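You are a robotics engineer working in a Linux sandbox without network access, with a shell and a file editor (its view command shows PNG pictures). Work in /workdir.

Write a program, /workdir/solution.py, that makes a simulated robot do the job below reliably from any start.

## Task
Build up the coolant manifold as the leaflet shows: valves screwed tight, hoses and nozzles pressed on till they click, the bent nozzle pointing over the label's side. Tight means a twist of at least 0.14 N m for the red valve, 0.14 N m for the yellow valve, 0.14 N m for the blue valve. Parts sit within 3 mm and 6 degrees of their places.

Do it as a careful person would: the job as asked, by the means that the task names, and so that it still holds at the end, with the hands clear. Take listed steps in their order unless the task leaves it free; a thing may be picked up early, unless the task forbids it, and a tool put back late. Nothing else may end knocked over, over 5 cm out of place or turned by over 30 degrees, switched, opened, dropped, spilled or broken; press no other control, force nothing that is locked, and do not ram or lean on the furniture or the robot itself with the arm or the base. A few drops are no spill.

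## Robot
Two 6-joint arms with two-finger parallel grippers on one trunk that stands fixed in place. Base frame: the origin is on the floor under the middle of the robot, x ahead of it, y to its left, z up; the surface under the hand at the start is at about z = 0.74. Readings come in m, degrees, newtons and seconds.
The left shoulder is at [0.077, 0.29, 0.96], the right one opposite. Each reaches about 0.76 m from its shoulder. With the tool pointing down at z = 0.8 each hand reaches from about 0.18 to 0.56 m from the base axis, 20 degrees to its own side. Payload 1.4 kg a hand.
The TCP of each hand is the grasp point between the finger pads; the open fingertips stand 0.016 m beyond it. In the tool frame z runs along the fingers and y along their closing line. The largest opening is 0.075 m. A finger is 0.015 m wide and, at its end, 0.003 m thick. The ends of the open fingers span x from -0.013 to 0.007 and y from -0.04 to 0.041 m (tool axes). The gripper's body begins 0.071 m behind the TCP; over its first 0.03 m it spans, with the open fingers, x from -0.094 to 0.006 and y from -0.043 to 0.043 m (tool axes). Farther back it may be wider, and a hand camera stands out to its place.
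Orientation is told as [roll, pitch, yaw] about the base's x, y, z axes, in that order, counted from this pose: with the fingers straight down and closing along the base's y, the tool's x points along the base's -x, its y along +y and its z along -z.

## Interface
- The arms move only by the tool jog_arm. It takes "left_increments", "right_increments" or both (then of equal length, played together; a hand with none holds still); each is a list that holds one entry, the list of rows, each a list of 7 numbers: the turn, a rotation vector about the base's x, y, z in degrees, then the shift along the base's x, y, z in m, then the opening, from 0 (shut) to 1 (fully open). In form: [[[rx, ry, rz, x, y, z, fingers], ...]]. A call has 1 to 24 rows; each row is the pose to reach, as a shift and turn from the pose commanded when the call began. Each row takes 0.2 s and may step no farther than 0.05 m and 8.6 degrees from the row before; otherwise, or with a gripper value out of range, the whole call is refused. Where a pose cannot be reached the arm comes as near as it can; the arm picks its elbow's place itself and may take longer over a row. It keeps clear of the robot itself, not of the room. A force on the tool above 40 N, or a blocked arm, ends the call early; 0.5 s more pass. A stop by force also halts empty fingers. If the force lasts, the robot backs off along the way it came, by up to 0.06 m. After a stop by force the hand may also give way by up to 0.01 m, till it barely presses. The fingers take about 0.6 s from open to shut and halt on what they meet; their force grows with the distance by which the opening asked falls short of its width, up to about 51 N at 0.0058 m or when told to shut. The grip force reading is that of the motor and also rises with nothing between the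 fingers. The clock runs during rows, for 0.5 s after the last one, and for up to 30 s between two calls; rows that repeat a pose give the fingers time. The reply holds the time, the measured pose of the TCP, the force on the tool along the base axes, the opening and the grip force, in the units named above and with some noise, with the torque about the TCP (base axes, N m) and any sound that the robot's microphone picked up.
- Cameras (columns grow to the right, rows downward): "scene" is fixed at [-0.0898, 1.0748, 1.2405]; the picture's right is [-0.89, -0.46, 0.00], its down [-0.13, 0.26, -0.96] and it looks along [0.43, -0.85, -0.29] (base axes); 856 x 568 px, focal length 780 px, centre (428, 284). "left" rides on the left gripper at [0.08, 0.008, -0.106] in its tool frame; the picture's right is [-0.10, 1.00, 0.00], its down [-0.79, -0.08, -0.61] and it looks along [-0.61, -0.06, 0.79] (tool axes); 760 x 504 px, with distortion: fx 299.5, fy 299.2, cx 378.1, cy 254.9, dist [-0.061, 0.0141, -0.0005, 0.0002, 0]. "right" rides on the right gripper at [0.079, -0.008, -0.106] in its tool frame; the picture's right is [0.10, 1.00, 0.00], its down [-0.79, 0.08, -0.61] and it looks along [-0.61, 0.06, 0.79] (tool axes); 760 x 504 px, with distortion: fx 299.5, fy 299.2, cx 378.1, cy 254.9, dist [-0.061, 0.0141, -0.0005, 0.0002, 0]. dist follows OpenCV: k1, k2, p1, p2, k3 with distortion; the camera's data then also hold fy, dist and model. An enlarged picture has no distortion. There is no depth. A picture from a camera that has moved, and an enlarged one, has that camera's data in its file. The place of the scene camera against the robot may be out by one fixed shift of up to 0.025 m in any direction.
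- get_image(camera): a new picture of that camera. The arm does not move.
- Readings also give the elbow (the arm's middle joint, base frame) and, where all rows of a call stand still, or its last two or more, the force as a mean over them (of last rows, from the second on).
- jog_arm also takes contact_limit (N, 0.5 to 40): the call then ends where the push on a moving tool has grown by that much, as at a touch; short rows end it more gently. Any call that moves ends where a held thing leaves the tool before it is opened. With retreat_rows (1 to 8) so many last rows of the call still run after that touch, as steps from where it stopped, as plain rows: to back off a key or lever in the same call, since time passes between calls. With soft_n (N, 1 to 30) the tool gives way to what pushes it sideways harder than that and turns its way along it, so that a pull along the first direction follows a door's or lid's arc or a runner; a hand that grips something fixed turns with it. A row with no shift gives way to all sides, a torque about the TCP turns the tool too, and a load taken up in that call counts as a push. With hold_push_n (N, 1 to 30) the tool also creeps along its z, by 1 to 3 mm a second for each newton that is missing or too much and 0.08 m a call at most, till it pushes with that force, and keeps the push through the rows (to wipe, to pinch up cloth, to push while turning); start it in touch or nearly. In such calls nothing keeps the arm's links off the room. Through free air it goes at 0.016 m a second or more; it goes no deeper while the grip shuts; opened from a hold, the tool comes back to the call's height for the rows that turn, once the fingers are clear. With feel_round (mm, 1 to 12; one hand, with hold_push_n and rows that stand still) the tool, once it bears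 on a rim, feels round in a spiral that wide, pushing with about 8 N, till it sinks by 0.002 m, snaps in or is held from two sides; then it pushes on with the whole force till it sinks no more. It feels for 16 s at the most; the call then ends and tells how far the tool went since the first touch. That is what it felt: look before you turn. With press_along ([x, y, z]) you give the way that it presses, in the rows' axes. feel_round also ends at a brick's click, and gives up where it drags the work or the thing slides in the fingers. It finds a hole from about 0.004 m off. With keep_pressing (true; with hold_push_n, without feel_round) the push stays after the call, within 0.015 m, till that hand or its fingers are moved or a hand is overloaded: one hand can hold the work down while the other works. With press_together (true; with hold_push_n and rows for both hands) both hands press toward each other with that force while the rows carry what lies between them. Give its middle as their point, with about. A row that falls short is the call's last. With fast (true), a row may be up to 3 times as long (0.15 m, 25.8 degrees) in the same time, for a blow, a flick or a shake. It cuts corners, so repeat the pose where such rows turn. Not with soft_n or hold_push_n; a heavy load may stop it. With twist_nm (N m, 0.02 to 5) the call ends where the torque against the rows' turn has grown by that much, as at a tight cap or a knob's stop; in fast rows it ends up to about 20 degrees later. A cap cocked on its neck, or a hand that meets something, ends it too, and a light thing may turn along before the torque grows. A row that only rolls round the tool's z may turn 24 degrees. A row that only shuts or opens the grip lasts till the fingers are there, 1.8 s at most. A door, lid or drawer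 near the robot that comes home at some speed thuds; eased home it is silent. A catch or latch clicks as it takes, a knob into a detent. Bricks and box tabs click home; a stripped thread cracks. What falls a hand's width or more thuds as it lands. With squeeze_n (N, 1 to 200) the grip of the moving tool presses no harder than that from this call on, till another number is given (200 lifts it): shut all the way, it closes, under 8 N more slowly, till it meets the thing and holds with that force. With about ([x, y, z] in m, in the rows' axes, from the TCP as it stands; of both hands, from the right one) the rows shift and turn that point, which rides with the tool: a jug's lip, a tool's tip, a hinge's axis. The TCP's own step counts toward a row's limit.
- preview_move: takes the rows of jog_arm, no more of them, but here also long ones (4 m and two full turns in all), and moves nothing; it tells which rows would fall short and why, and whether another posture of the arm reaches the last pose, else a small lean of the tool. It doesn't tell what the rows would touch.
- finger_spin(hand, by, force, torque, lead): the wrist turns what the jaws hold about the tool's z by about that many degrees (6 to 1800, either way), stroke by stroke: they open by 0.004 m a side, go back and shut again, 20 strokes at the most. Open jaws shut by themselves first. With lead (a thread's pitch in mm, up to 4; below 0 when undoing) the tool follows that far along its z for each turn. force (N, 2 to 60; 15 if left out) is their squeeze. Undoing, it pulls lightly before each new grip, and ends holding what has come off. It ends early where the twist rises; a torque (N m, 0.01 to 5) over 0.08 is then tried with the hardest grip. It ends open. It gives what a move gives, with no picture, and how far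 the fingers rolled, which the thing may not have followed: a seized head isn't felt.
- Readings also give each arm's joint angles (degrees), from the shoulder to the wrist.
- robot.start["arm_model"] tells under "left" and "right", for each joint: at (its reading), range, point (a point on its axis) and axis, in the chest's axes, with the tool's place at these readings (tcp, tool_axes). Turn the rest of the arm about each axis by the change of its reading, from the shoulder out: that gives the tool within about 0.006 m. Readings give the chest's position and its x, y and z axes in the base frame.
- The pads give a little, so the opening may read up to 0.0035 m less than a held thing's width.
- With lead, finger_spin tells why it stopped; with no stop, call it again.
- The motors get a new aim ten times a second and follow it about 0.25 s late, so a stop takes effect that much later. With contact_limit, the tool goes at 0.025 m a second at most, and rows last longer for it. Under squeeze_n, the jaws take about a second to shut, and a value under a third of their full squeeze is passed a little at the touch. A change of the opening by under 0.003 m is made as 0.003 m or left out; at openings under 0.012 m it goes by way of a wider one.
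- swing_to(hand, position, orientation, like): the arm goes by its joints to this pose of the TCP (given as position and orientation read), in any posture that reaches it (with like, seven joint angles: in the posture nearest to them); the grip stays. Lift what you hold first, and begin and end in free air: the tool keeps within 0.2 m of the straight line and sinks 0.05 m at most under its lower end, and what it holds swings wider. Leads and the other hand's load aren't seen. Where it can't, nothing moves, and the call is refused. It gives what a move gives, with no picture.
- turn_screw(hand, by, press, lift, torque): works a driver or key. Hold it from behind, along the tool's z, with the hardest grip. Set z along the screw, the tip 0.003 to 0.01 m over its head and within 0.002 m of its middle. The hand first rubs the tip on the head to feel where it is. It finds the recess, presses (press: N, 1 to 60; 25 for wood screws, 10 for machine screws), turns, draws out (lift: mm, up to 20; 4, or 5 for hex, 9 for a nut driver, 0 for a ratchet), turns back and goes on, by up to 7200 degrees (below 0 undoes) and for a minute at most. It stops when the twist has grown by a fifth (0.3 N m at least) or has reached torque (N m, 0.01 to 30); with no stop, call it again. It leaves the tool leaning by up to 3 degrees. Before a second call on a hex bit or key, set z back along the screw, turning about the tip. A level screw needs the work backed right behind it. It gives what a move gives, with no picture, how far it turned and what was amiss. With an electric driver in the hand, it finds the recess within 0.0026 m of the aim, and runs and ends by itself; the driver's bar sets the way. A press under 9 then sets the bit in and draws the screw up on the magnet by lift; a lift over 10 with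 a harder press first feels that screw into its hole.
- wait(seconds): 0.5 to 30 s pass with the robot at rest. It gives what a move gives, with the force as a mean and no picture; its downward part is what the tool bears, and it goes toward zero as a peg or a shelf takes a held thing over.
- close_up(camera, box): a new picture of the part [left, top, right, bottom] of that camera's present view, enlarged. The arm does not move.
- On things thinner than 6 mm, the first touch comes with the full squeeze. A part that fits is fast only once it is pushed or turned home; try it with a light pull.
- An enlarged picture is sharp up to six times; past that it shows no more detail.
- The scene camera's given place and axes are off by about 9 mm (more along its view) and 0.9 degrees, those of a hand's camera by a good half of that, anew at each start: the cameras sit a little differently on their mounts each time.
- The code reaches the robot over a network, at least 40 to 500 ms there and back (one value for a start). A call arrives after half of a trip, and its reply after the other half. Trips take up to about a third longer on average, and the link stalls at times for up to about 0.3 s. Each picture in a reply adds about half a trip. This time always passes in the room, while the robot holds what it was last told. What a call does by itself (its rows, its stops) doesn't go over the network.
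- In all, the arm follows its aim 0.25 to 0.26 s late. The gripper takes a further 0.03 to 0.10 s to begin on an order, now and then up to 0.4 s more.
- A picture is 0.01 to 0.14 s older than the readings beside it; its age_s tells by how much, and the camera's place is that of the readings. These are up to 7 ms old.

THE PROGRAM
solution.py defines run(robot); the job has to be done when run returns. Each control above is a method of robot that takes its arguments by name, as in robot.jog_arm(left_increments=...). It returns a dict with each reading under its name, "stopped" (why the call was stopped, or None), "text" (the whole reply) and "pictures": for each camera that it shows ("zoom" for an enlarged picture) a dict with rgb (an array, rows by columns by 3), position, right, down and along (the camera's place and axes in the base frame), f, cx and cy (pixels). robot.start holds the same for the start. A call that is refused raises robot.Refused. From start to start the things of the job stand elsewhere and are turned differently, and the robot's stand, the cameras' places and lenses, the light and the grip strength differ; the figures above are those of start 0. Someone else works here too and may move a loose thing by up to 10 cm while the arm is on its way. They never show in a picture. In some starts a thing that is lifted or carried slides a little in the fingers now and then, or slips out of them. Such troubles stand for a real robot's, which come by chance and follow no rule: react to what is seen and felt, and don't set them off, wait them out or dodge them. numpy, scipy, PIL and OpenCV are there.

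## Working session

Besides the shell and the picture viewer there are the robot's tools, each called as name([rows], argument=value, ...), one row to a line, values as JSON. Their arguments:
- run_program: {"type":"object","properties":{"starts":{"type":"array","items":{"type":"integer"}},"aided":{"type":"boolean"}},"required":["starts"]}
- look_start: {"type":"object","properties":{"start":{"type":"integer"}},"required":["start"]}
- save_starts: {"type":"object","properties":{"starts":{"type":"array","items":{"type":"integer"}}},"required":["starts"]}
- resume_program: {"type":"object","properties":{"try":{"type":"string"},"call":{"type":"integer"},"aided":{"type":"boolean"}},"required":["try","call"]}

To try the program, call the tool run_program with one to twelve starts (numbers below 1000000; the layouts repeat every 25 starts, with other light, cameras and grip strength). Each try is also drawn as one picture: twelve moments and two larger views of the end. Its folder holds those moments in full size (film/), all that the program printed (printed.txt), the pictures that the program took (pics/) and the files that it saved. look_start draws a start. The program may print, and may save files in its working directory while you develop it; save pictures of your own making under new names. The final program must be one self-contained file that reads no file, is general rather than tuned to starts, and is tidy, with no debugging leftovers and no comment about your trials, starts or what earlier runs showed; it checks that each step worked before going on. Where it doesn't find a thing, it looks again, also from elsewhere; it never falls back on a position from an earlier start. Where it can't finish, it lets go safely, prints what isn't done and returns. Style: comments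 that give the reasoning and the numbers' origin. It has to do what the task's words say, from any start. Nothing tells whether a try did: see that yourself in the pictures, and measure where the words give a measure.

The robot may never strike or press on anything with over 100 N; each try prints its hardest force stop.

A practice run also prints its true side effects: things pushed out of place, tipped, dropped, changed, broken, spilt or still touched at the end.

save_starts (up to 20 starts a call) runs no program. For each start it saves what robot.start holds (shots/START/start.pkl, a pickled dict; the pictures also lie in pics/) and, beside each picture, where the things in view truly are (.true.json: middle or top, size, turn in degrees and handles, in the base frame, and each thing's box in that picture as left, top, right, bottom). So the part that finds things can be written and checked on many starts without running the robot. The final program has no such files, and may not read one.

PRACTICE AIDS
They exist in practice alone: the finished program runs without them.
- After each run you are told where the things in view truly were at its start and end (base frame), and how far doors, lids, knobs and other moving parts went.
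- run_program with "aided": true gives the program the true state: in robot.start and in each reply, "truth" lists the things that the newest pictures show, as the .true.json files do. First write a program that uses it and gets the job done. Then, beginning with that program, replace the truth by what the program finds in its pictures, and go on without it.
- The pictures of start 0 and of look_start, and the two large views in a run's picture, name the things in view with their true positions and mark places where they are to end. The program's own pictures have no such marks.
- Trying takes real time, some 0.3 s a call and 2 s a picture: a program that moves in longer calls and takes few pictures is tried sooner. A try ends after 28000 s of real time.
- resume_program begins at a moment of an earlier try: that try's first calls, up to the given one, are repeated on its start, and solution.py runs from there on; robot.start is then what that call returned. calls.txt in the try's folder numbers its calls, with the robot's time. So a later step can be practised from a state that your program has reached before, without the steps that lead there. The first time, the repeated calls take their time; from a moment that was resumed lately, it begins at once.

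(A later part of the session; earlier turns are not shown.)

```bash
cd /workdir/dev; cat job.py
```

```text
from plan import *
#BEGIN

# ---- Looking -------------------------------------------------------------------------------------------------------------

# Out to the side and high up, clear of the bench and of the other arm's work (left arm; the right one is mirrored).
PARK = np.array([35.0, 0.0, 100.0, 70.0, 0.0, 0.0])
# Places, headings and leans of the left hand from which its half of the bench shows in overlapping pictures. They lie
# 0.2 m or more over the bench, and short of the leaflets at the back.
SURVEY = [((0.25, 0.40, 0.97), 10, 0), ((0.44, 0.38, 1.00), 5, 16), ((0.54, 0.30, 1.02), 0, 30),
          ((0.50, 0.07, 1.01), -15, 31), ((0.40, 0.06, 0.97), -10, 14), ((0.28, 0.08, 0.96), -25, 0)]
# What is not found is sought again with those places shifted, and the headings turned, by these amounts.
ELSEWHERE = [((0, 0, 0), 0), ((-0.02, 0.07, 0.01), 15), ((-0.04, -0.05, 0.02), -15)]
RING_POINTS = np.vstack([points for points, _ in RINGS])


def reaches(view, X, *first):
    """How far (pixels) to seek edges in each round of a fit: these millimetres first, then ever less."""
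    return [max(3, round(mm * view.f[0] / X[2, 3] / 1000)) for mm in (*first, 2, 1.2, 0.7, 0.4, 0)]


def align(view, hidden, body, X):
    """Fit something that stands about where X has it, starting both there and from where its colours match best."""
    starts = X, Patch(view, X[:3, 3], hidden).match(body, X, 6)[1]
    return max((fit(view, hidden, body, start, spread(0.8, 0.003), reaches(view, X, 3), X) for start in starts),
               key=lambda tried: tried[2])


def mouth_turn(view, X):
    """A spout that points at the camera hardly shows in the outline, but its mouth does: a dark spot 4.8 mm across in
    the blue. Gives the turn from X that this spot tells, or 0 if it is not in sight."""
    blue = view.map('blue') > 0.5
    _, labels, stats, centres = cv2.connectedComponentsWithStats((~blue).astype(np.uint8), connectivity=4)
    eye, per_mm = inv(X), view.f[0] / X[2, 3] / 1000
    for k in np.flatnonzero((stats[:, 4] > 4 * per_mm ** 2) & (stats[:, 4] < 35 * per_mm ** 2)):
        ray = eye[:3, :3] @ view.ray(centres[k])
        x, y, _ = 1000 * eye[:3, 3] + ray * (SPOUT_HEIGHT - 1000 * eye[2, 3]) / ray[2]
        if abs(np.hypot(x, y) - SPOUT_LENGTH) < 4 and view.rgb[labels == k, 2].mean() < 0.6 * view.rgb[blue, 2].mean():
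            return np.degrees(np.arctan2(-y, -x))
    return 0.0


def viewpoints(arm, attempt):
    side, (shift, turn) = SIDE[arm.hand], ELSEWHERE[attempt % len(ELSEWHERE)]
    return [pose(aiming((heading + turn) * side, lean), np.add(p, shift) * [1, side, 1]) for p, heading, lean in SURVEY]


class Eyes:
    """Moving the arms about the bench, and measuring with their cameras."""

    def __init__(self, robot):
        self.latest = dict(robot.start)
        self.arms = []
        self.arms += [Arm(robot, hand, self.latest, self.arms) for hand in SIDE]
        self.calibration = Calibration(self.arms)
        self.world = World(self.calibration)
        self.last_seen, self.lost, self.fast = {}, set(KINDS), set()
        # For each part, how often it has been laid aside, missed or found too hard to take, sought, and sought in vain.
        self.laid, self.missed, self.sought, self.vain = (dict.fromkeys(KINDS, 0) for _ in range(4))

    def route(self, arm, q):
        """A way to q with room for the hand and its load; empty fingers may be anywhere between shut and open."""
        balls = [padded(hand_balls(gap)) for gap in ([arm.gap] if arm.load else {0.01, arm.gap, arm.opening * 0.075})]
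        return self.world.route(arm, q, np.vstack(balls + ([balls_of(arm.load, arm.hold)] if arm.load else [])))

    def park(self, arm):
        home = PARK * [SIDE[arm.hand], 1, 1, 1, 1, 1]
        if np.abs(arm.q - home).max() > 12:
            arm.follow(self.route(arm, home) if self.calibration.place is not None else [home])

    def travel(self, arm, T, hold=2):
        """Go to this pose round all that is known to be in the way, with the other arm parked. A part is carried at 0.15 m
        a second, so that it won't roll far if it slips. Friction leaves a free arm under 10 mm short; one that stays 20 mm
        off after three goes has met something."""
        self.park(self.arms[arm is self.arms[0]])
        q = arm.joints(T)
        for metres, degrees in ((0.007, 2), (0.012, 3.5), (0.02, 6)):
            arm.follow(self.route(arm, q), hold=hold, step=0.03 if arm.load else 0.045)
            self.check_load(arm)
            if near(arm.tool, arm.fk(q), metres, degrees):
                return
            note('travel missed', arm.q - q, arm.force)
            arm.anchored = False
        self.world.blocked.append(T)
        arm.follow(self.world.rise(arm, arm.q, hand_balls(arm.gap)))
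        raise Trouble('the %s arm does not get through' % arm.hand)

    def check_load(self, arm):
        """Every part is 6 mm thick or more wherever it is held, so shut fingers are empty."""
        if arm.load and arm.gap < 0.003:
            kind, arm.load = arm.load, None
            self.last_seen[kind] = arm.tool[:3, 3]
            self.lose(kind, 'is not in the fingers')

    def lose(self, kind, how):
        """The part has to be sought; till it is found, its old place still counts as taken."""
        self.lost.add(kind)
        self.fast.discard(kind)
        self.laid[kind] = 0
        raise Trouble('the %s %s' % (kind.name, how))

    def calibrate(self, arm):
        """Five enlarged pictures of the rings, from postures as unlike each other as can be, which tells the joints' errors
        apart. They are picked from random ones that keep the hand 0.19 m over the bench."""
        rng, n = np.random.default_rng(0), 4000
        R = (turned(UP, rng.uniform(-80, 80, n)) @ turned([1.0, 0, 0], rng.uniform(-35, 35, n))
             @ turned([0, -1.0, 0], rng.uniform(-10, 60, n)) @ DOWN)
        camera = self.world.manifold[:3, 3] + 0.035 * UP - (R @ unit([-0.25, 0, 1])) * rng.uniform(0.24, 0.34, (n, 1))
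        T = pose(R, camera - R @ arm.mount[:3, 3])
        q, margin = arm.ik(T)
        q = q[(margin > 12) & (q[:, 2] > 45) & (T[:, 2, 3] > 0.93) & (camera[:, 2] > 0.92) & (T[:, 0, 3] > 0.27)]
        used = [sighting[0] for sighting in self.calibration.sightings[arm]] + [arm.q]
        for _ in range(5):
            used.append(q[norm(q[:, None] - np.array(used), axis=2).min(1).argmax()])
        for q in sorted(used[-5:], key=lambda q: q[5]):
            arm.follow([q], hold=3)
            border = 0.03 if len(self.calibration.sightings[arm]) < 3 else 0.015
            view = arm.look(apply(self.world.manifold, RING_POINTS), border)
            rings = find_rings(view)
            if rings:
                self.calibration.add(view, *rings)

    def overlook(self, arm, attempt):
        """Pictures of this arm's half of the bench; those that show the rings go into the calibration."""
        self.park(self.arms[arm is self.arms[0]])
        views = []
        for T in viewpoints(arm, attempt):
            arm.follow([ik(arm.hand, T)[0]], hold=3)
            views.append(arm.look())
            rings = find_rings(views[-1])
            if rings:
                self.calibration.add(views[-1], *rings)
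        arm.tips = find_tips(views)
        return views

    def survey(self):
        """Each arm looks over its half of the bench and measures its own errors; then the parts and all else are mapped."""
        views, waiting = [], list(self.arms)
        self.park(self.arms[0])
        for attempt, arm in itertools.product(range(len(ELSEWHERE)), self.arms):
            if arm in waiting:
                views += self.overlook(arm, attempt)
                if self.calibration.place is not None:
                    self.calibrate(arm)
                if len(self.calibration.sightings[arm]) >= 4:
                    waiting.remove(arm)
        if waiting:
            raise Trouble('the %s hand\'s camera does not find the manifold' % waiting[0].hand)
        self.take_stock(views)

    def fixed_mask(self, view, pixels=2):
        """The pixels of the manifold and of what is built on it."""
        return grown(silhouette(view, self.world.fixed_body(), inv(view.camera) @ self.world.manifold), pixels)

    def note_place(self, kind, T):
        """Enter where a part is: standing on its seat, or loose. One that leans there by over 8 degrees counts as loose."""
        world, own = self.world, inv(self.world.manifold) @ T
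        for places in (world.loose, world.placed):
            places.pop(kind, None)
        if norm(own[:3, 3] - resting(kind)[:3, 3]) < 0.009 and own[2, 2] > 0.99:
            world.placed[kind] = resting(kind, turn_of(own))
        else:
            world.loose[kind] = T
        self.last_seen[kind] = apply(T, kind.middle)
        self.lost.discard(kind)
        self.vain[kind] = 0

    def take_stock(self, views):
        """Find the parts; whatever else hides the bench is clutter."""
        for kind, seen in find_parts([(view, view.hidden | self.fixed_mask(view)) for view in views]).items():
            self.note_place(kind, seen.pose)
        for view in views:
            known = self.fixed_mask(view, 0)
            for kind, T in self.world.loose.items():
                known |= silhouette(view, kind.body, inv(view.camera) @ T)
            self.world.clutter.add(view, grown(known, 3) | grown(view.hidden, 3))

    def blind(self, view, kind):
        """The pixels that tell nothing about a loose part: those of the hand and of the manifold, but for where the part's
        colours show in front of a piece of the manifold that has other colours. Brass and yellow look alike, the inlet
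        is brass, and the manifold is dark grey but for the top of its block."""
        X, fixed = inv(view.camera) @ self.world.manifold, self.fixed_mask(view)
        per_mm, colours = view.f[0] / norm(X[:3, 3]) / 1000, {colour for _, colour in kind.body if colour}
        shows = np.maximum.reduce([evidence(view, colour) for colour in colours]) > 0.5
        if kind.family == 'hose':
            top = block([-16, 16], [-102, 102], [BLOCK_TOP]), None
            shows &= silhouette(view, [top] + [piece for piece in self.world.fixed_body() if piece[1]], X) > 0
        colours |= {'brass', 'yellow'} if colours & {'brass', 'yellow'} else set()
        alike = [piece for piece in self.world.fixed_body() + [(INLET, 'brass')] if piece[1] in colours]
        alike = grown(silhouette(view, alike, X), 2 * per_mm)
        speck = np.ones((round(3 * per_mm) + 1,) * 2, np.uint8)
        own = cv2.morphologyEx((shows > alike).astype(np.uint8), cv2.MORPH_OPEN, speck)
        return view.hidden | (fixed & (alike | (grown(own, 2 + 3 * per_mm) == 0)))

    def lies_at(self, kind, seen):
        """Whether a reading is of the place where this part is known to lie; parts are 22 mm thick."""
        known = kind in self.world.loose and kind not in self.lost
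        return known and norm(apply(self.world.loose[kind], kind.middle) - seen.middle) < 0.018

    def namesakes(self, seen):
        """The other parts of that colour that are known to lie where this reading is."""
        return [other for other in KINDS if other is not seen.kind and other.colour == seen.kind.colour
                and self.lies_at(other, seen)]

    def astray(self, kind, view):
        """Readings of a part that may lie any way up, and on or against something; with the pixels that were left out."""
        hidden = self.blind(view, kind)
        for other, T in self.world.loose.items():
            if other.colour == kind.colour and other not in self.lost:
                hidden |= grown(silhouette(view, other.body, inv(view.camera) @ T), 3)
        return [seen for uv in spots(view, kind.colour, hidden, anywhere=True)
                for seen in identify(view, uv, [kind], hidden, TABLE + 0.028) if seen.good], hidden

    def seek(self, kind, pictures):
        """The best readings of a lost part as these pictures come in; it may also have stayed on its seat. A reading counts
        a quarter more where that part is known to lie. A plain way of lying takes two pictures; an odd one has to be a
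        quarter better, and takes pictures from both hands."""
        alike = [other for other in KINDS if other.colour == kind.colour and other not in self.world.built]
        seats = [self.world.manifold @ resting(kind, turn) for turn in range(0, 1 if kind.round else 360, 30)]
        plain, plain_views, odd, odd_views = [], [], [], []
        for view in pictures:
            plain_views.append((view, view.hidden | self.fixed_mask(view)))
            plain += readings(*plain_views[-1], alike) + on_seat(*plain_views[-1], kind, seats)
            more, hidden = self.astray(kind, view)
            odd_views.append((view, hidden))
            odd = sorted(odd, key=lambda seen: -seen.support)[:4] + more
            show('search', view, [(kind.body, seen.X) for seen in more], hidden)
            for seen in plain:
                seen.compare(plain_views)
                seen.support *= 1.25 if self.lies_at(seen.kind, seen) else 1
            for seen in odd:
                seen.plumb(odd_views)
                seen.support /= 1.25
            # Shaded steel can pass for a hose, but no part lies inside the manifold.
            possible = [seen for seen in plain + odd if distance_to(self.world.solids(KINDS), seen.middle) > 0]
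            best = assign([seen for seen in possible if seen.good or seen.kind is not kind], alike).get(kind)
            if best and len(plain_views) > (len(SURVEY) if best in odd else 1):
                yield best

    def tour(self, spot, attempt):
        """Pictures of the whole bench, those that show this spot best first."""
        for arm in sorted(self.arms, key=lambda arm: -SIDE[arm.hand] * spot[1]):
            arm.opening = 1.0
            poses = [shifted(T, 0.03 * UP) for T in viewpoints(arm, attempt)]
            for T in sorted(poses, key=lambda T: -unit(apply(inv(T @ arm.mount), spot)) @ unit([0, -0.25, 1])):
                self.travel(arm, T, hold=3)
                yield arm.look()

    def search(self, kind):
        """Look for a part that is not where it was, each time from other places. It takes a reading that explains half a
        nozzle's pixels (80); only after a round in vain may that be where another part was thought to lie."""
        spot = self.last_seen.setdefault(kind, self.world.manifold[:3, 3])
        self.sought[kind] += 1
        for seen in self.seek(kind, self.tour(spot, self.sought[kind] - 1)):
            if seen.support > 80 and (self.vain[kind] or not self.namesakes(seen)):
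                note('found', kind.name, 1000 * seen.middle, 1000 * (seen.middle - spot), np.round([seen.cover, seen.edges, seen.support], 2), 'tilt', round(np.degrees(np.arccos(seen.pose[2, 2]))))
                self.lost.update(self.namesakes(seen))
                self.note_place(kind, seen.pose)
                return self.world.clutter.forget(apply(seen.pose, kind.points))
        self.vain[kind] += 1
        raise Trouble('the %s is nowhere to be seen' % kind.name)

    def recheck(self, view, kind):
        """The best reading of a loose part in a picture of its place, or None if that is hidden, and the share of it that
        is in view. A part that neither lies nor stands on the bench has a less sure height."""
        T = self.world.loose[kind]
        X, level = inv(view.camera) @ T, apply(T, kind.middle)[2]
        raised, middle = level > TABLE + 0.018 and (T[2, 2] < 0.95 or T[2, 3] > TABLE + 0.025), apply(X, kind.middle)
        hidden = self.blind(view, kind) if raised else view.hidden | self.fixed_mask(view)
        for other, place in self.world.loose.items():
            Y = inv(view.camera) @ place
            if other is not kind and other not in self.lost and (
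                    other.colour == kind.colour or apply(Y, other.middle)[2] < middle[2] - 0.025):
                hidden |= silhouette(view, other.body, Y)
        patch, uv = Patch(view, middle, hidden), view.project(middle)
        visible = patch.judge(kind.body, X)[2]
        if visible < 0.25:
            return None, visible
        degrees, metres = (10, 0.006) if raised else ([4, 4, 10], [0.005, 0.005, 0.0025])
        starts = X, patch.slide(kind, T, 10)[1]
        seen = max((refine(kind, view, start, hidden, degrees, metres, 5) for start in starts), key=lambda seen: seen.merit)

        def best(*others):
            return max(seen, *others, refine(seen.kind, view, seen.X, hidden, 12, first=5), key=lambda seen: seen.merit)

        # After a poor fit, and for a nozzle that may have rocked over, all ways of lying get their chance. A hose that fits
        # none of them may be another one, lying there; failing that, the part may lean on something.
        if min(seen.cover, seen.edges) < 0.7 or not (kind.round or raised):
            seen = best(*identify(view, uv, [kind], hidden))
        if seen.edges < 0.65 and kind in HOSES:
            rivals = identify(view, uv, [hose for hose in HOSES if hose is not kind and hose in self.world.loose], hidden)
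            seen = best(*[rival for rival in rivals if min(rival.edges, rival.visible) > 0.75 and is_lying(rival.pose)])
        if min(seen.cover, seen.edges) < 0.7 and seen.kind is kind:
            note('doubt', np.round([seen.cover, seen.edges, seen.visible], 2))
            seen = best(*identify(view, uv, [kind], hidden, max(level, TABLE + 0.017)))
        show('sight', view, [(seen.kind.body, seen.X)], hidden)
        return seen, visible

    def sight(self, arm, kind):
        """Measure a loose part in an enlarged picture of where it should be; gives whether that worked. If its place is in
        plain view and the part is not there, someone has moved it, or it has rolled."""
        T = self.world.loose[kind]
        seen, visible = self.recheck(arm.look(apply(T, kind.points), 0.018), kind)
        if not seen:
            note('sight', kind.name, 'hidden')
            return False
        note('sight', kind.name, seen.good, np.round([seen.cover, seen.edges, seen.visible], 2), np.round(1000 * (seen.middle - apply(T, kind.middle)), 1), 'tilt', round(np.degrees(np.arccos(seen.pose[2, 2]))), 'z', round(1000 * seen.middle[2], 1))
        if seen.good and not self.namesakes(seen):
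            self.note_place(seen.kind, seen.pose)
            if seen.kind is not kind:
                del self.world.loose[kind]
                self.lose(kind, 'has been mixed up with the ' + seen.kind.name)
        elif visible > 0.5:
            self.lose(kind, 'is not where it was')
        return seen.good

    def feel(self, arm, view, hidden=0, again=False):
        """Measure how the part sits in the fingers, which hold its axis in the plane midway between them. The first
        picture, over the plain bench, is the surest; later ones only follow a slide or a turn between the pads."""
        kind, H = arm.load, arm.hold
        if not again:
            into_plane = Rotation.align_vectors([H[:3, 2] * [1, 0, 1]], [H[:3, 2]])[0].as_matrix()
            H = pose(into_plane @ H[:3, :3], H[:3, 3] * [1, 0, 1])
        across, pad, zero = H[1, :3], apply(inv(H), [PAD, 0, 0.004]), np.zeros(3)
        depth = np.cross(across, UP)
        # Its freedoms, per degree and mm: a turn between the pads, about its axis and out of their plane; three shifts.
        ways = np.array([np.radians(np.r_[axis, np.cross(pad, axis)]) for axis in (across, UP, depth)]
                        + [np.r_[zero, axis] / 1000 for axis in (UP, depth, across)])
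        free = np.array([1, 0.01 if kind.round else 1, 1, 1, 1, 1])
        wide, narrow = free * [5, 6, 1, 3, 3, 0.7], free * [1.5, 0.5, 0.03, 2, 0.15, 0.02]
        starts = [(swing, slide, wide) for swing, slide in ((0, 0), (-12, 0), (12, 0), (0, -6), (0, 6), (-25, 0), (25, 0))]
        hidden = silhouette(view, gripper(view.gap, 0.5), inv(arm.mount)) | hidden
        best = None
        for swing, slide, sigma in [(0, 0, narrow)] * again + starts:
            X = nudge(inv(arm.mount) @ H, swing * ways[0] + slide * ways[3])
            tried = fit(view, hidden, kind.body, X, (ways.T * sigma ** 2) @ ways, reaches(view, X, 4, 3))
            best = tried if best is None or tried[2] > best[2] + (0.25 if again else 0.08) else best
            if best[2] > (0.4 if again else 0.8):
                break
        X, _, share = best
        show('held', view, [(kind.body, X)], hidden)
        note('held', kind.name, round(share, 2), np.round(np.linalg.solve(ways.T, departure(H, arm.mount @ X)), 1), 'gap', arm.gap)
        if share > (0.4 if again else 0.55):
            arm.hold = arm.mount @ X
        elif not again:
            raise Trouble('the %s sits oddly in the fingers' % kind.name)

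    def locate(self, view, M, kind, hidden):
        """The manifold's pose as this picture shows it round the part's seat, starting from M."""
        centre = seat_of(kind)
        X = inv(view.camera) @ M @ centre
        body = placed([piece for piece in self.world.fixed_body() if piece[1]], inv(centre))
        X1, _, share = align(view, hidden, body, X)
        show('seat', view, [(body, X1)], hidden)
        note('  seat', round(share, 2), np.round(1000 * departure(X, X1), 1))
        return view.camera @ X1 @ inv(centre) if share > 0.4 else M

    def aim(self, arm, M, apart=True):
        """One enlarged picture of the held part and of what it goes onto, so that the arm's errors cancel between them."""
        kind = arm.load
        target = apply(M @ seat_of(kind), lathe([(-25, 16), (10, 16)], 8))
        view = arm.look(np.vstack([target, apply(arm.tool @ arm.hold, kind.points)]), 0.008)
        if apart:
            self.feel(arm, view, grown(silhouette(view, self.world.fixed_body(), inv(view.camera) @ M), 5), again=True)
        held = silhouette(view, kind.body, inv(arm.mount) @ arm.hold)
        return self.locate(view, M, kind, grown(view.hidden | held, 3))

    def nearer_columns(self, view, M, kind):
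        """The pixels of the fitted parts that stand nearer to the camera than this one; all stand in a row along y."""
        X = inv(view.camera) @ M
        away = {other: abs(inv(X)[1, 3] - seat_of(other)[1, 3]) for other in KINDS}
        nearer = [piece for other, T in self.world.built.items() if away[other] < away[kind]
                  for piece in placed(other.body, T)]
        return grown(silhouette(view, nearer, X), 6)

    def gauge(self, arm, kind, M):
        """Measure a part that stands on its seat and is not yet done; returns the manifold's pose as this arm sees it."""
        guess = self.world.placed[kind]
        view = arm.look(np.vstack([apply(M @ guess, kind.points), apply(M @ guess, lathe([(-20, 16)], 8))]), 0.008)
        whole = placed([piece for piece in self.world.fixed_body() if piece[1]], inv(guess)) + kind.body
        X = inv(view.camera) @ M @ guess
        X = align(view, view.hidden, whole, X)[0]
        M = self.locate(view, view.camera @ X @ inv(guess), kind, grown(view.hidden | silhouette(view, kind.body, X), 5))
        # A part that has clicked stands true; one that merely rests there may lean by some degrees.
        X, hidden = inv(view.camera) @ M @ guess, view.hidden | self.nearer_columns(view, M, kind)
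        lean, off = (1, 0.0007) if kind in self.fast else (3, 0.0015)
        prior = spread([lean, lean, 0.01 if kind.round else 12], [off, off, 0.003])
        starts = [pose(p=dz * UP) for dz in (0, -0.002, 0.002)] if kind.round else about_z([0, -7, 7, -20, 20])
        X, _, share = max((fit(view, hidden, kind.body, X @ start, prior, reaches(view, X, 3)) for start in starts),
                          key=lambda tried: tried[2])
        if kind is NOZZLES[2]:
            note('  mouth', mouth_turn(view, X))
            X = X @ about_z(mouth_turn(view, X))
        _, cover, visible = Patch(view, X[:3, 3], hidden).judge(kind.body, X)
        show('gauge', view, [(kind.body, X)], hidden)
        if visible < 0.15:
            raise Trouble('the %s cannot be seen from here' % kind.name)
        # In the fingers' shade a part shows less of its colour and of its edges, but an empty seat shows next to none.
        if share < 0.28 or cover < 0.15 or share + cover < 0.72:
            note('gauge failed', share, cover)
            self.lose(kind, 'no longer stands on its seat')
        # Distances along the line of sight are the least sure, so the part is moved along it onto the seat's axis.
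        T, eye = inv(M) @ view.camera @ X, apply(inv(M), view.camera[:3, 3])
        sight, off = apply(T, kind.middle) - eye, T[:3, 3] - seat_of(kind)[:3, 3]
        T = self.world.placed[kind] = shifted(T, -sight * (off[:2] @ sight[:2]) / (sight[:2] @ sight[:2] + 0.02 ** 2))
        note('gauge', np.round([share, cover, visible], 2), np.round(1000 * off, 1), np.round(1000 * (T[:3, 3] - seat_of(kind)[:3, 3]), 1), 'tilt', round(np.degrees(np.arccos(min(1, T[2, 2]))), 1), 'turn', round(turn_of(T), 1))
        return M
```

```bash
cd /workdir/dev; cat hands.py
```

```text
from job import *
#BEGIN

# ---- The steps of the work -----------------------------------------------------------------------------------------------

# A valve counts as tight at this twist (N m) over the arm's own friction: the task's 0.14, and 0.06 for the reading's
# scatter. The fingers' slip at a squeeze of 38 N limits it to about 0.4.
TIGHT = 0.2


class Hands(Eyes):
    """The single steps of the work."""

    def approach(self, kind, plan):
        """Go over a loose part and look at it, till what plan makes of that no longer changes. Gives that choice, and
        whether the last look has shown the part."""
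        choice = plan(self.world, self.arms, kind)
        arm = choice.arm
        for _ in range(3):
            aimed, (outlook, gap) = choice.over, plan_outlook(self.world, kind, choice)
            arm.opening = gap / 0.075
            self.travel(arm, outlook, hold=3)
            measured = self.sight(arm, kind)
            choice = kind in self.world.loose and plan(self.world, [arm], kind, aimed)
            if not choice:
                raise Trouble('the %s lies otherwise than it seemed to' % kind.name)
            if near(choice.over, aimed):
                break
        return choice, measured

    def drag(self, kind):
        """Draw a part that lies too far off, or hard by something, some centimetres toward the robot, under a finger that
        presses on it with 2 N. It is then sought between where rolling and where sliding would have brought it."""
        choice = self.approach(kind, plan_drag)[0]
        arm, tool = choice.arm, choice.tool
        note('drag', kind.name, arm.hand, round(choice.cost, 1), 1000 * choice.pull, 'q', arm.ik(tool)[0].round())
        arm.opening = 0.0
        self.travel(arm, choice.over)
        arm.settle(shifted(tool, 0.012 * UP), tolerance=0.004, tries=2)
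        note('  down', np.round(1000 * arm.miss(tool), 1), arm.force)
        peek(arm, 'down')
        path = np.array([arm.joints(P) for P in [tool, *between(tool, shifted(tool, choice.pull), 0.006)]])
        pressing = path + 2 * yielding(path, np.zeros((len(path), 3)))[0]
        arm.follow([path[0], pressing[0]], hold=1)
        note('  bears', np.round(1000 * arm.miss(tool), 1), arm.force)
        peek(arm, 'on')
        arm.follow(pressing, hold=1)
        note('  pulled', np.round(1000 * arm.miss(tool), 1), arm.force)
        peek(arm, 'pulled')
        arm.line(shifted(arm.tool, 0.045 * UP), hold=1)
        self.note_place(kind, shifted(self.world.loose[kind], 0.7 * choice.pull))
        self.missed[kind] = 0
        if not self.sight(arm, kind):
            self.lost.add(kind)

    def pick(self, kind, plan, limit):
        """Take a loose part by the grasp that plan gives, unless a close look puts its cost well over the limit, and lift
        it; gives the arm that holds it. The fingers come down in stages, each mended from the readings: to 22 mm (a part's
        thickness) over the grasp, to 8 mm, and home."""
        choice, measured = self.approach(kind, plan)
        if choice.cost > limit + 3:
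            self.missed[kind] += 1
            raise Trouble('the %s is harder to take than it seemed' % kind.name)
        arm = choice.arm
        T, tool, over = self.world.loose[kind], choice.tool, choice.over
        note('pick', kind.name, arm.hand, 'cost', round(choice.cost, 1), 'gap', round(choice.gap, 3), 'slant', round(np.degrees(np.arcsin(tool[2, 1]))), 'lean', round(np.degrees(np.arccos(-T[:3, 2] @ tool[:3, 2]))), 'skew', round(norm(rotvec((inv(T) @ choice.gripped)[:3, :3]))), 'q', arm.ik(tool)[0].round())
        arm.opening, way = choice.gap / 0.075, way_in(tool)
        if not near(arm.tool, over):
            self.travel(arm, over)
        # A slanted grasp scoops the part up. The lower finger has to touch it first, and to stay on the bench: if the
        # upper one touches first, the part rolls under it and lifts the soft arm.
        scoop = abs(tool[2, 1]) > 0.15 and is_lying(T)
        tool = shifted(tool, scoop * 0.2 * (choice.gap - choice.width) * np.sign(tool[2, 1]) * tool[:3, 1])
        start = max(0.022, (over[2, 3] - tool[2, 3]) - 0.025)
        for height, tolerance, tries in ((start, 0.002, 3), (0.008, 0.003, 1), (0.0, 0.0013, 2)):
            arm.settle(shifted(tool, height * way), tolerance=tolerance, tries=tries)
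            note('  down', np.round(1000 * arm.miss(shifted(tool, height * way)), 1), self.latest['stopped'] or '', arm.force)
        peek(arm, 'down')
        if norm(arm.miss(tool)) > 0.015:
            self.missed[kind] += 1
            arm.line(over)
            raise Trouble('the fingers do not get down to the %s' % kind.name)
        if scoop:
            arm.play([arm.bearing(tool, np.zeros(3))(1.5)], hold=1)
            note('  bears', np.round(1000 * arm.miss(tool), 1), arm.force)
            for gap in np.arange(choice.gap - 0.004, choice.width - 0.002, -0.004):
                arm.grip(gap)
            peek(arm, 'closing')
        arm.grip(0.0, rows=3, squeeze_n=200)
        note('  shut', arm.gap, choice.width, np.round(1000 * arm.miss(tool), 1), arm.force)
        peek(arm, 'shut')
        # The pads give 1.5 mm; where they are nearer together than that, they have only nipped the part's rim. No piece of
        # a part is 12 mm wider than where it is held.
        if not (choice.width - 0.0027 if scoop and kind.family == 'nozzle' else 0.003) < arm.gap < choice.width + 0.012:
            arm.grip(choice.gap)
            arm.line(over)
            self.missed[kind] += 1
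            if not measured:
                self.lost.add(kind)
            raise Trouble('the fingers missed the %s' % kind.name)
        arm.load, arm.hold = kind, inv(arm.tool) @ choice.gripped
        arm.hold[1, 3] -= apply(arm.hold, choice.height * UP)[1]
        del self.world.loose[kind]
        arm.line(shifted(arm.tool, 0.06 * UP), step=0.012, hold=2)
        self.check_load(arm)
        peek(arm, 'lifted')
        if arm.miss(tool)[2] < 0.015:
            arm.load = None
            arm.relax()
            arm.grip(choice.gap, rows=2)
            arm.line(over)
            self.lose(kind, 'does not come up')
        return arm

    def lay_aside(self, arm):
        """Lay the held part on a free place before the manifold, turned so that it can be taken for fitting. If the hand
        can't lay it flat, one end goes down first. The fingers open only a little till they are off it, so as not to roll
        it."""
        kind = arm.load
        for pitch in (0, -15, 15, -30, 30, -50, 50):
            T = plan_laying(self.world, self.arms, arm, kind, arm.hold, pitch)
            if T is not None:
                break
        else:
            raise Trouble('there is no room to lay the %s down' % kind.name)
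        tool = T @ inv(arm.hold)
        note('lay', kind.name, 1000 * apply(T, kind.middle), 'heading', round(np.degrees(np.arctan2(T[1, 2], T[0, 2]))), 'q', arm.ik(tool)[0].round())
        self.travel(arm, shifted(tool, 0.035 * UP), hold=1)
        for height in (0.012, 0.005, 0.001):
            arm.settle(shifted(tool, height * UP), tolerance=0.001, tries=1)
        note('  laid', np.round(1000 * arm.miss(tool), 1), arm.force)
        arm.relax()
        self.check_load(arm)
        self.note_place(kind, settled(kind, arm.tool @ arm.hold))
        arm.load, self.missed[kind] = None, 0
        self.laid[kind] += 1
        arm.grip(arm.gap + 0.007, rows=2)
        arm.opening = min(1.0, (arm.gap + 0.010) / 0.075)
        arm.line(shifted(arm.tool, 0.045 * way_in(arm.tool)), step=0.012)

    def put(self, arm):
        """Set the held part into its port or onto its ball, see that it has gone in, and let it stand there; a nozzle is
        pressed home at once. The mouths take about 1.5 mm of error, so the aim is renewed from 12 and from 4 mm over
        them."""
        kind = arm.load
        self.feel(arm, arm.look(apply(arm.tool @ arm.hold, kind.points), 0.008))
        cost, turn = fitting(self.world, arm, kind, inv(arm.hold)[None])
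        note('put', kind.name, cost, turn)
        if not np.isfinite(cost[0]):
            raise Trouble('the %s cannot be fitted as it is held' % kind.name)
        M, seat = self.world.manifold, seat_of(kind) @ about_z(turn[0])
        mouth, rest, arm.clicked = DEPTHS[kind.family], RESTS[kind.family], False
        short, back = 0.0, -unit((M @ seat @ inv(arm.hold))[:3, 2] * [1, 1, 0])

        def goal(height):
            return shifted(M @ seat @ inv(arm.hold), height * UP + short * back)

        def go(height, **options):
            arm.settle(goal(height), point=arm.hold[:3, 3], **options)
            self.check_load(arm)
            note('  at %.0f' % (1000 * height), 1000 * error(), arm.force, 'click' * arm.clicked)

        def error():
            return (arm.tool @ arm.hold - M @ seat)[:3, 3]

        self.travel(arm, goal(mouth + 0.028), hold=1)
        go(mouth + 0.012, tolerance=0.003, tries=2)
        M = self.aim(arm, M)
        # A picture is least sure along its line of sight, so that is the way along which further tries are spread.
        for short in np.array([0.6 * (kind.family != 'valve'), 1.8, 3.0, -1.0, 1.0, -2.2]) / 1000:
            go(mouth + 0.004, tolerance=0.001, tries=3)
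            M = self.aim(arm, M)
            for _ in range(3):
                go(mouth + 0.0015, tolerance=0.0009, tries=2)
                if norm((error() - short * back)[:2]) < 0.0012:
                    break
            for height in np.linspace(mouth, rest - 0.002, 4 if kind.family == 'hose' else 3)[1:]:
                go(height, tolerance=0.0005, tries=1)
            # Friction may hold the soft arm up before the part is down; a few newtons settle that.
            for force in (2, 4):
                if error()[2] > rest + 0.0015:
                    press = arm.bearing(goal(rest), arm.hold[:3, 3])
                    arm.play([press(force)] * 2 + [press(0.5)], hold=1)
                    note('  nudged', force, 1000 * error(), arm.force, 'click' * arm.clicked)
            M = self.aim(arm, M, apart=False)
            off = error()
            note('  in?', 1000 * off)
            # On the rim it stands 4 mm or more higher than when it is in; beside the seat it is over 5 mm off.
            if arm.clicked or off[2] < rest + 0.0025 and norm(off[:2]) < 0.005:
                if kind.family == 'nozzle':
                    self.press(arm, M @ seat)
                return self.let_go(arm, M, kind.round)
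            arm.line(shifted(arm.tool, (mouth + 0.005 - off[2]) * UP), hold=1)
        arm.line(shifted(arm.tool, 0.03 * UP))
        raise Trouble('the %s does not go onto its seat' % kind.name)

    def let_go(self, arm, M, judge=True):
        """Let go of a part on its seat, and judge it if it has clicked."""
        kind, turn = arm.load, turn_of(inv(M) @ arm.tool @ arm.hold)
        if arm.clicked and kind.family != 'valve':
            self.fast.add(kind)
        self.world.placed[kind] = seat_of(kind) @ about_z(turn) if kind in self.fast else resting(kind, turn)
        self.last_seen[kind], arm.load = apply(arm.tool @ arm.hold, kind.middle), None
        arm.relax()
        arm.grip(TOP_GAP, rows=2)
        if judge and kind in self.fast:
            self.gauge(arm, kind, M)
            self.approve(arm, kind)

    def approve(self, arm, kind, metres=0.0018, degrees=2.5):
        """A part is done if it has clicked, and was seen to sit and to point right. What is left of the task's 3 mm and
        6 degrees is for the picture's error."""
        T = self.world.placed[kind]
        sits, points = (T - seat_of(kind))[2, 3] < metres, kind.round or abs(off_turn(kind, turn_of(T))) < degrees
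        if kind in self.fast and sits and points:
            self.world.built[kind] = seat_of(kind) @ about_z(turn_of(self.world.placed.pop(kind)))
            self.withdraw(arm)
        return kind in self.world.built

    def withdraw(self, arm):
        """Take the open fingers off a standing part; 55 mm is more than any part stands up between them."""
        arm.line(shifted(arm.tool, 0.055 * way_out(arm.tool)), step=0.012)

    def straddle(self, arm, kind, G, M):
        """Bring the open fingers round a standing part, to the grasp G in its frame. The part is measured on the way and
        there; gives the manifold's pose as this arm sees it."""
        def goal():
            return M @ shifted(seat_of(kind), (self.world.placed[kind] - seat_of(kind))[2, 3] * UP) @ G

        if not near(arm.tool, goal(), 0.03, 35):
            for other in self.arms:
                if norm((other.tool - goal())[:3, 3]) < 0.05:
                    self.withdraw(other)
            out = way_out(goal()) * (kind.length - G[2, 3] + 0.025)
            arm.opening = WIDE_GAP / 0.075
            self.travel(arm, shifted(goal(), out), hold=3)
            M = self.gauge(arm, kind, M)
            arm.opening = TOP_GAP / 0.075
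            arm.settle(shifted(goal(), 0.5 * out), tolerance=0.003, tries=2)
        arm.line(goal(), step=0.01, hold=2)
        if arm.miss(goal())[2] > 0.012:
            self.withdraw(arm)
            raise Trouble('a finger has come down on the %s' % kind.name)
        return self.gauge(arm, kind, M)

    def nearest_arm(self, kind):
        place = apply(self.world.manifold, seat_of(kind)[:3, 3])
        return min(self.arms, key=lambda arm: norm(arm.tool[:3, 3] - place))

    def screw(self, kind):
        """Turn a valve down stroke by stroke, till the fingers slip on it under a twist over the one asked for, and it is
        seen to be down. A leaning hand can't roll about the valve's axis, so all joints carry it round."""
        plan = plan_screwing(self.world, self.arms, kind, self.nearest_arm(kind))
        if not plan:
            raise Trouble('there is no room to turn the %s' % kind.name)
        arm, lean, first, last = plan
        note('screw', kind.name, arm.hand, lean, first, last)
        M, seat = self.world.manifold, seat_of(kind)

        def height():
            return (self.world.placed[kind] - seat)[2, 3]

        def facing():
            return turn_of(inv(M) @ arm.tool @ pose(DOWN))

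        def hold(heading):
            return grasp(heading, lean, TOP_HOLDS['valve'], across=-0.006)

        def sweep(to, below=0.0, **options):
            """Turn the hand about the valve to this heading; gives the twist that it meets there."""
            nonlocal heading
            headings = np.linspace(heading, to, 2 + int(abs(to - heading) / 7.8))[1:]
            tool = M @ shifted(seat, (height() - below) * UP) @ hold(headings)
            heading = to if arm.follow(arm.ik(tool)[0], **options) else facing()
            return arm.twist((M @ seat)[:3, 3])

        def stroke(free, squeeze):
            """One stroke, pressing 1.5 mm down so that the thread takes; whether it ended tight. Slipping fingers walk off
            the valve, so within 1.2 mm of home the twist is read every 35 degrees. It has to be high twice running."""
            sweep(first, hold=1)
            arm.opening, high, options = 0.0, 0, dict(first=2, squeeze_n=squeeze)
            while heading > last + 5 and high < 2:
                leg = min(heading - last, 15 if high else max(35, 360 * (height() - 0.0012) / PITCH))
                twist = sweep(heading - leg, 0.0015, hold=1, **options) - free
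                note('  leg', round(leg), round(twist, 2), arm.gap, arm.force, 1000 * (arm.tool - M @ seat @ grasp(heading, lean, TOP_HOLDS['valve'] + height(), across=-0.006))[:3, 3])
                if arm.gap < 0.012:
                    break
                high, options = high + 1 if twist > TIGHT else 0, {}
                self.world.placed[kind][2, 3] -= np.clip(height(), 0, PITCH * leg / 360)
            arm.grip(VALVE_GAP)
            return high == 2

        heading = gauged = np.clip(facing(), last + 30, first - 30)
        M = self.straddle(arm, kind, hold(heading), M)
        # What the open hand meets is the joints' friction. The squeeze (N) goes up only if the valve won't come tight.
        free = np.clip(sweep(heading - 25, hold=1), 0, 0.15)
        note('  free', round(free, 2))
        for squeeze in (38, 38, 45, 50, 50):
            tight = any(stroke(free, squeeze) for _ in range(2 + int(height() / PITCH * 360 / (first - last))))
            sweep(gauged, hold=2)
            M = self.gauge(arm, kind, M)
            if tight and height() < 0.0015:
                self.world.built[kind] = seat
                del self.world.placed[kind]
                return self.withdraw(arm)
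            self.world.placed[kind][2, 3] = seat[2, 3] + np.clip(height(), 0, 0.006)
        raise Trouble('the %s does not come tight' % kind.name)

    def press(self, arm, seat):
        """Press the held part down in ever harder pulses, up to the task's 30 N, till it clicks; a hose needs more than a
        nozzle. If it never clicks, a pull of 6 N tells whether it is fast all the same: a loose part comes up with the
        hand. A nozzle gives to a pull by some millimetres, so it gets a last push after that."""
        kind, point = arm.load, arm.hold[:3, 3]
        before = apply(arm.tool, point)
        press = arm.bearing(pose(arm.tool[:3, :3], arm.tool[:3, 3] + (seat[:3, 3] - before) * [1, 1, 0]), point)
        for force in (14, 18, 22, 26, 30)[kind.family == 'hose':]:
            arm.play([press(force)] * 3 + [press(1)])
            note('  pressed', force, 1000 * (apply(arm.tool, point) - before), arm.force, 'click' * arm.clicked, arm.gap)
            self.check_load(arm)
            if arm.clicked or kind in self.fast:
                return
            if seat[2, 3] - apply(arm.tool, point)[2] > 0.008:
                break
        low = apply(arm.tool, point)[2]
        arm.play([press(0), press(-3), press(-6)], hold=2, step=0.02)
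        note('  pulled', round(1000 * (apply(arm.tool, point)[2] - low), 1), arm.force, self.latest['stopped'] or '', arm.gap)
        self.check_load(arm)
        if apply(arm.tool, point)[2] - low > 0.006:
            self.world.placed.pop(kind, None)
            arm.line(shifted(arm.tool, 0.02 * UP), hold=2)
            raise Trouble('the %s came off at a light pull' % kind.name)
        arm.play([press(0)] + [press(18)] * 3 + [press(1)])
        self.fast.add(kind)

    def press_from_above(self, kind):
        """Take a part that stands on its ball from above, turn it to point as it should, and press it home. A long turn
        takes several grips."""
        M, height = self.world.manifold, TOP_HOLDS[kind.family]
        for _ in range(6):
            plan = plan_pressing(self.world, self.arms, kind, turn_of(self.world.placed[kind]), self.nearest_arm(kind))
            if not plan:
                break
            arm, lean, start, low, high = plan
            note('above', kind.name, arm.hand, lean, start, low, high)
            M = self.straddle(arm, kind, grasp(start, lean, height, 0.007), M)
            if self.approve(arm, kind):
                return
            T = self.world.placed[kind]
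            turn = 0.0 if kind.round else np.clip(-off_turn(kind, turn_of(T)), low - start, high - start)
            upright = M @ pose(p=T[:3, 3])
            arm.settle(upright @ grasp(start, lean, height, 0.007), tolerance=0.0012, tries=3)
            arm.load, arm.hold, arm.clicked = kind, inv(arm.tool) @ upright @ about_z(turn_of(T)), False
            arm.grip(0.0, rows=3, squeeze_n=200)
            note('  shut', arm.gap, 'turn', round(turn, 1), 1000 * arm.miss(upright @ grasp(start, lean, height, 0.007)))
            self.check_load(arm)
            if abs(turn) > 1:
                tool = upright @ about_z(np.linspace(0, turn, 2 + int(abs(turn) / 7))[1:]) @ inv(upright) @ arm.tool
                arm.follow(arm.ik(shifted(tool, -0.001 * UP))[0], hold=2)
            if kind not in self.fast or (T - seat_of(kind))[2, 3] > 0.001:
                self.press(arm, M @ seat_of(kind))
            self.let_go(arm, M)
            if kind in self.world.built:
                return
        raise Trouble('the %s does not come to sit and point right' % kind.name)


# ---- The job -------------------------------------------------------------------------------------------------------------

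# A part takes two to six steps, and a few more for each time that it is moved or slips. This many mean it won't work.
TRIES = 30
# A grasp that costs more than this is so slanted or so shallow that the part may squirt out of the closing fingers.
RISKY = 15


class Job(Hands):
    """The order of the work, and what to do when a step fails."""

    def move_aside(self, kind):
        """Take the part in whatever way is safest, and lay it down where it is easy to take for fitting. If that is risky
        or has failed, it is only drawn a little way into the open. Over 0.63 m from both shoulders even a poor drag will
        do, as a miss might push the part out of reach."""
        choice, drag = plan_any(self.world, self.arms, kind), plan_drag(self.world, self.arms, kind)
        far = min(norm((self.last_seen[kind] - shoulder)[:2]) for shoulder in SHOULDER.values()) > 0.63
        limit = np.clip(drag.cost + 5, RISKY - 2, RISKY + 5 if far else np.inf) - 5 * self.missed[kind] if drag else np.inf
        note('aside', kind.name, choice and round(choice.cost, 1), drag and round(drag.cost, 1))
        if drag and (not choice or choice.cost > limit):
            self.drag(kind)
        else:
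            self.lay_aside(self.pick(kind, plan_any, limit))

    def make_room(self, kind, place):
        """Move the loose part that lies nearest to this place, other than this kind; 0.16 m is the length of the hand."""
        distances = {other: norm(apply(T, other.middle) - place) for other, T in self.world.loose.items()}
        for other in sorted(distances, key=distances.get):
            if other is not kind and distances[other] < 0.16 and plan_any(self.world, self.arms, other):
                return self.move_aside(other)
        raise Trouble('no hand can get at the %s' % kind.name)

    def seat_blocked(self, kind):
        """Whether no hand has room at this part's seat, at any lean at which the part can be taken off the bench."""
        costs = [lean_costs(self.world, arm, kind, HOLDS[kind.family][0] / 1000) for arm in self.arms]
        return np.isinf(np.array(costs)[:, LEANS > kind.tilt - 40]).all()

    def pick_early(self):
        """Fetch, while that is still easy, one part that the parts fitted before it would put out of reach."""
        waiting = [kind for kind in KINDS if kind not in self.world.built]
        for n, kind in enumerate(waiting):
            if n and kind in self.world.loose:
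                later = self.world.supposing(built={other: seat_of(other) for other in waiting[:n]})
                now, then = plan_any(self.world, self.arms, kind), plan_any(later, self.arms, kind)
                if now and (not then or then.cost > now.cost + 3):
                    note('early', kind.name, now.cost, then and then.cost)
                    self.move_aside(kind)
                    return True
        return False

    def advance(self, kind, tries):
        """One step toward having this part fast, from wherever it is now."""
        world = self.world
        for arm in self.arms:
            if arm.load:
                return self.lay_aside(arm)
        for other in KINDS:
            if other in self.lost and (other is kind or not self.vain[other]):
                return self.search(other)
        if kind in world.placed:
            return self.screw(kind) if kind.family == 'valve' else self.press_from_above(kind)
        if tries < 4 and kind in COLUMNS[0]:
            for _ in range(4):
                if not self.pick_early():
                    break
        # A risky grasp for fitting is taken only once laying the part down has not helped.
        direct, limit = plan_direct(world, self.arms, kind), RISKY + 12 * self.laid[kind] - 5 * self.missed[kind]
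        note('next', kind.name, direct and round(direct.cost, 1), limit)
        if direct and direct.cost < limit:
            self.put(self.pick(kind, plan_direct, limit))
        elif not (plan_any(world, self.arms, kind) or plan_drag(world, self.arms, kind)):
            self.make_room(kind, self.last_seen[kind])
        elif self.seat_blocked(kind):
            self.make_room(kind, apply(world.manifold, seat_of(kind)[:3, 3]) - [0.08, 0, 0])
        else:
            self.move_aside(kind)

    def fit_part(self, kind):
        """Work on a part till it is done. A step that could not even begin may rest on a false reading of where the part
        is, so it is sought anew. The third such step ends the work, as does the third search in vain or the third blocked
        way."""
        idle, blocked = 0, len(self.world.blocked)
        for tries in range(TRIES):
            if kind in self.world.built or max(idle, self.vain[kind], len(self.world.blocked) - blocked) >= 3:
                break
            clock = self.latest['time']
            try:
                self.advance(kind, tries)
            except Trouble as trouble:
                print('Trying again: %s.' % trouble)
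                note('TROUBLE', trouble)
                if self.latest['time'] == clock:
                    idle += 1
                    self.lost.add(kind)
            checkpoint(self, '%03d' % STATE['n'])
        if kind not in self.world.built:
            raise Trouble('the %s could not be fitted' % kind.name)

    def inspect(self, kind):
        """A last look at a nozzle, with the fingertips 45 mm over it. If a later step has moved it, it no longer counts as
        done; as this is a second measurement of a part that has passed, it is given more of the tolerance."""
        tools = self.world.manifold @ seat_of(kind) @ grasp(np.arange(-40, 41, 20.0), 20.0, 0.05, 0.06)
        arm = max(self.arms, key=lambda arm: arm.ik(tools)[1].max() + 10 * (arm is self.nearest_arm(kind)))
        arm.opening = 1.0
        self.travel(arm, tools[arm.ik(tools)[1].argmax()], hold=3)
        self.world.placed[kind] = self.world.built.pop(kind)
        self.gauge(arm, kind, self.world.manifold)
        self.approve(arm, kind, 0.003, 4.2)

    def build(self):
        """The leaflet's order: valves, hoses, nozzles. A nozzle in its place vouches for all that is under it. Mending one
        may brush its neighbour, so the last looks go round till all three have passed in a row."""
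        for kind in KINDS:
            self.fit_part(kind)
        passed = 0
        for kind in 4 * NOZZLES:
            try:
                self.inspect(kind)
            except Trouble as trouble:
                print('At the last look: %s.' % trouble)
                note('TROUBLE', trouble)
            passed = passed + 1 if kind in self.world.built else 1
            self.fit_part(kind)
            if passed == len(NOZZLES):
                break

    def free_hand(self, arm):
        """Lay a held part down; where no place is found, lower it as far as there is room and let go of it there. Fingers
        that stand round a part on its seat are opened and taken off it."""
        if arm.load:
            try:
                return self.lay_aside(arm)
            except Trouble as trouble:
                print('While laying a part down: %s.' % trouble)
        if arm.load:
            tools = shifted(arm.tool, np.outer(np.arange(0, 0.5, 0.004), -UP))
            room = self.world.clearance(arm, tools, np.vstack([hand_balls(arm.gap), balls_of(arm.load, arm.hold)]))
            arm.line(tools[max(0, (room > 0).argmin() - 1)], hold=1)
        elif not any(norm(arm.tool[:3, 3] - self.last_seen[kind]) < 0.05 for kind in self.world.placed):
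            return
        arm.load = None
        arm.grip(TOP_GAP, rows=2)
        self.withdraw(arm)

    def wind_up(self):
        """However far the work has got: leave the hands empty and clear of it, and say what is not done."""
        for step, arm in itertools.product((self.free_hand, self.park), self.arms):
            try:
                step(arm)
            except Trouble as trouble:
                print('While taking the %s hand away: %s.' % (arm.hand, trouble))
        undone = [kind.name for kind in KINDS if kind not in self.world.built]
        print('Not done: the %s.' % ', the '.join(undone) if undone else 'All nine parts are fitted and checked.')


def run(robot):
    job = Job(robot)
    try:
        job.survey()
        job.build()
    except Exception as trouble:  # Whatever has gone wrong, the hands still have to let go and get clear.
        print('The work ends early: %s.' % trouble)
        note(traceback.format_exc())
    job.wind_up()
```

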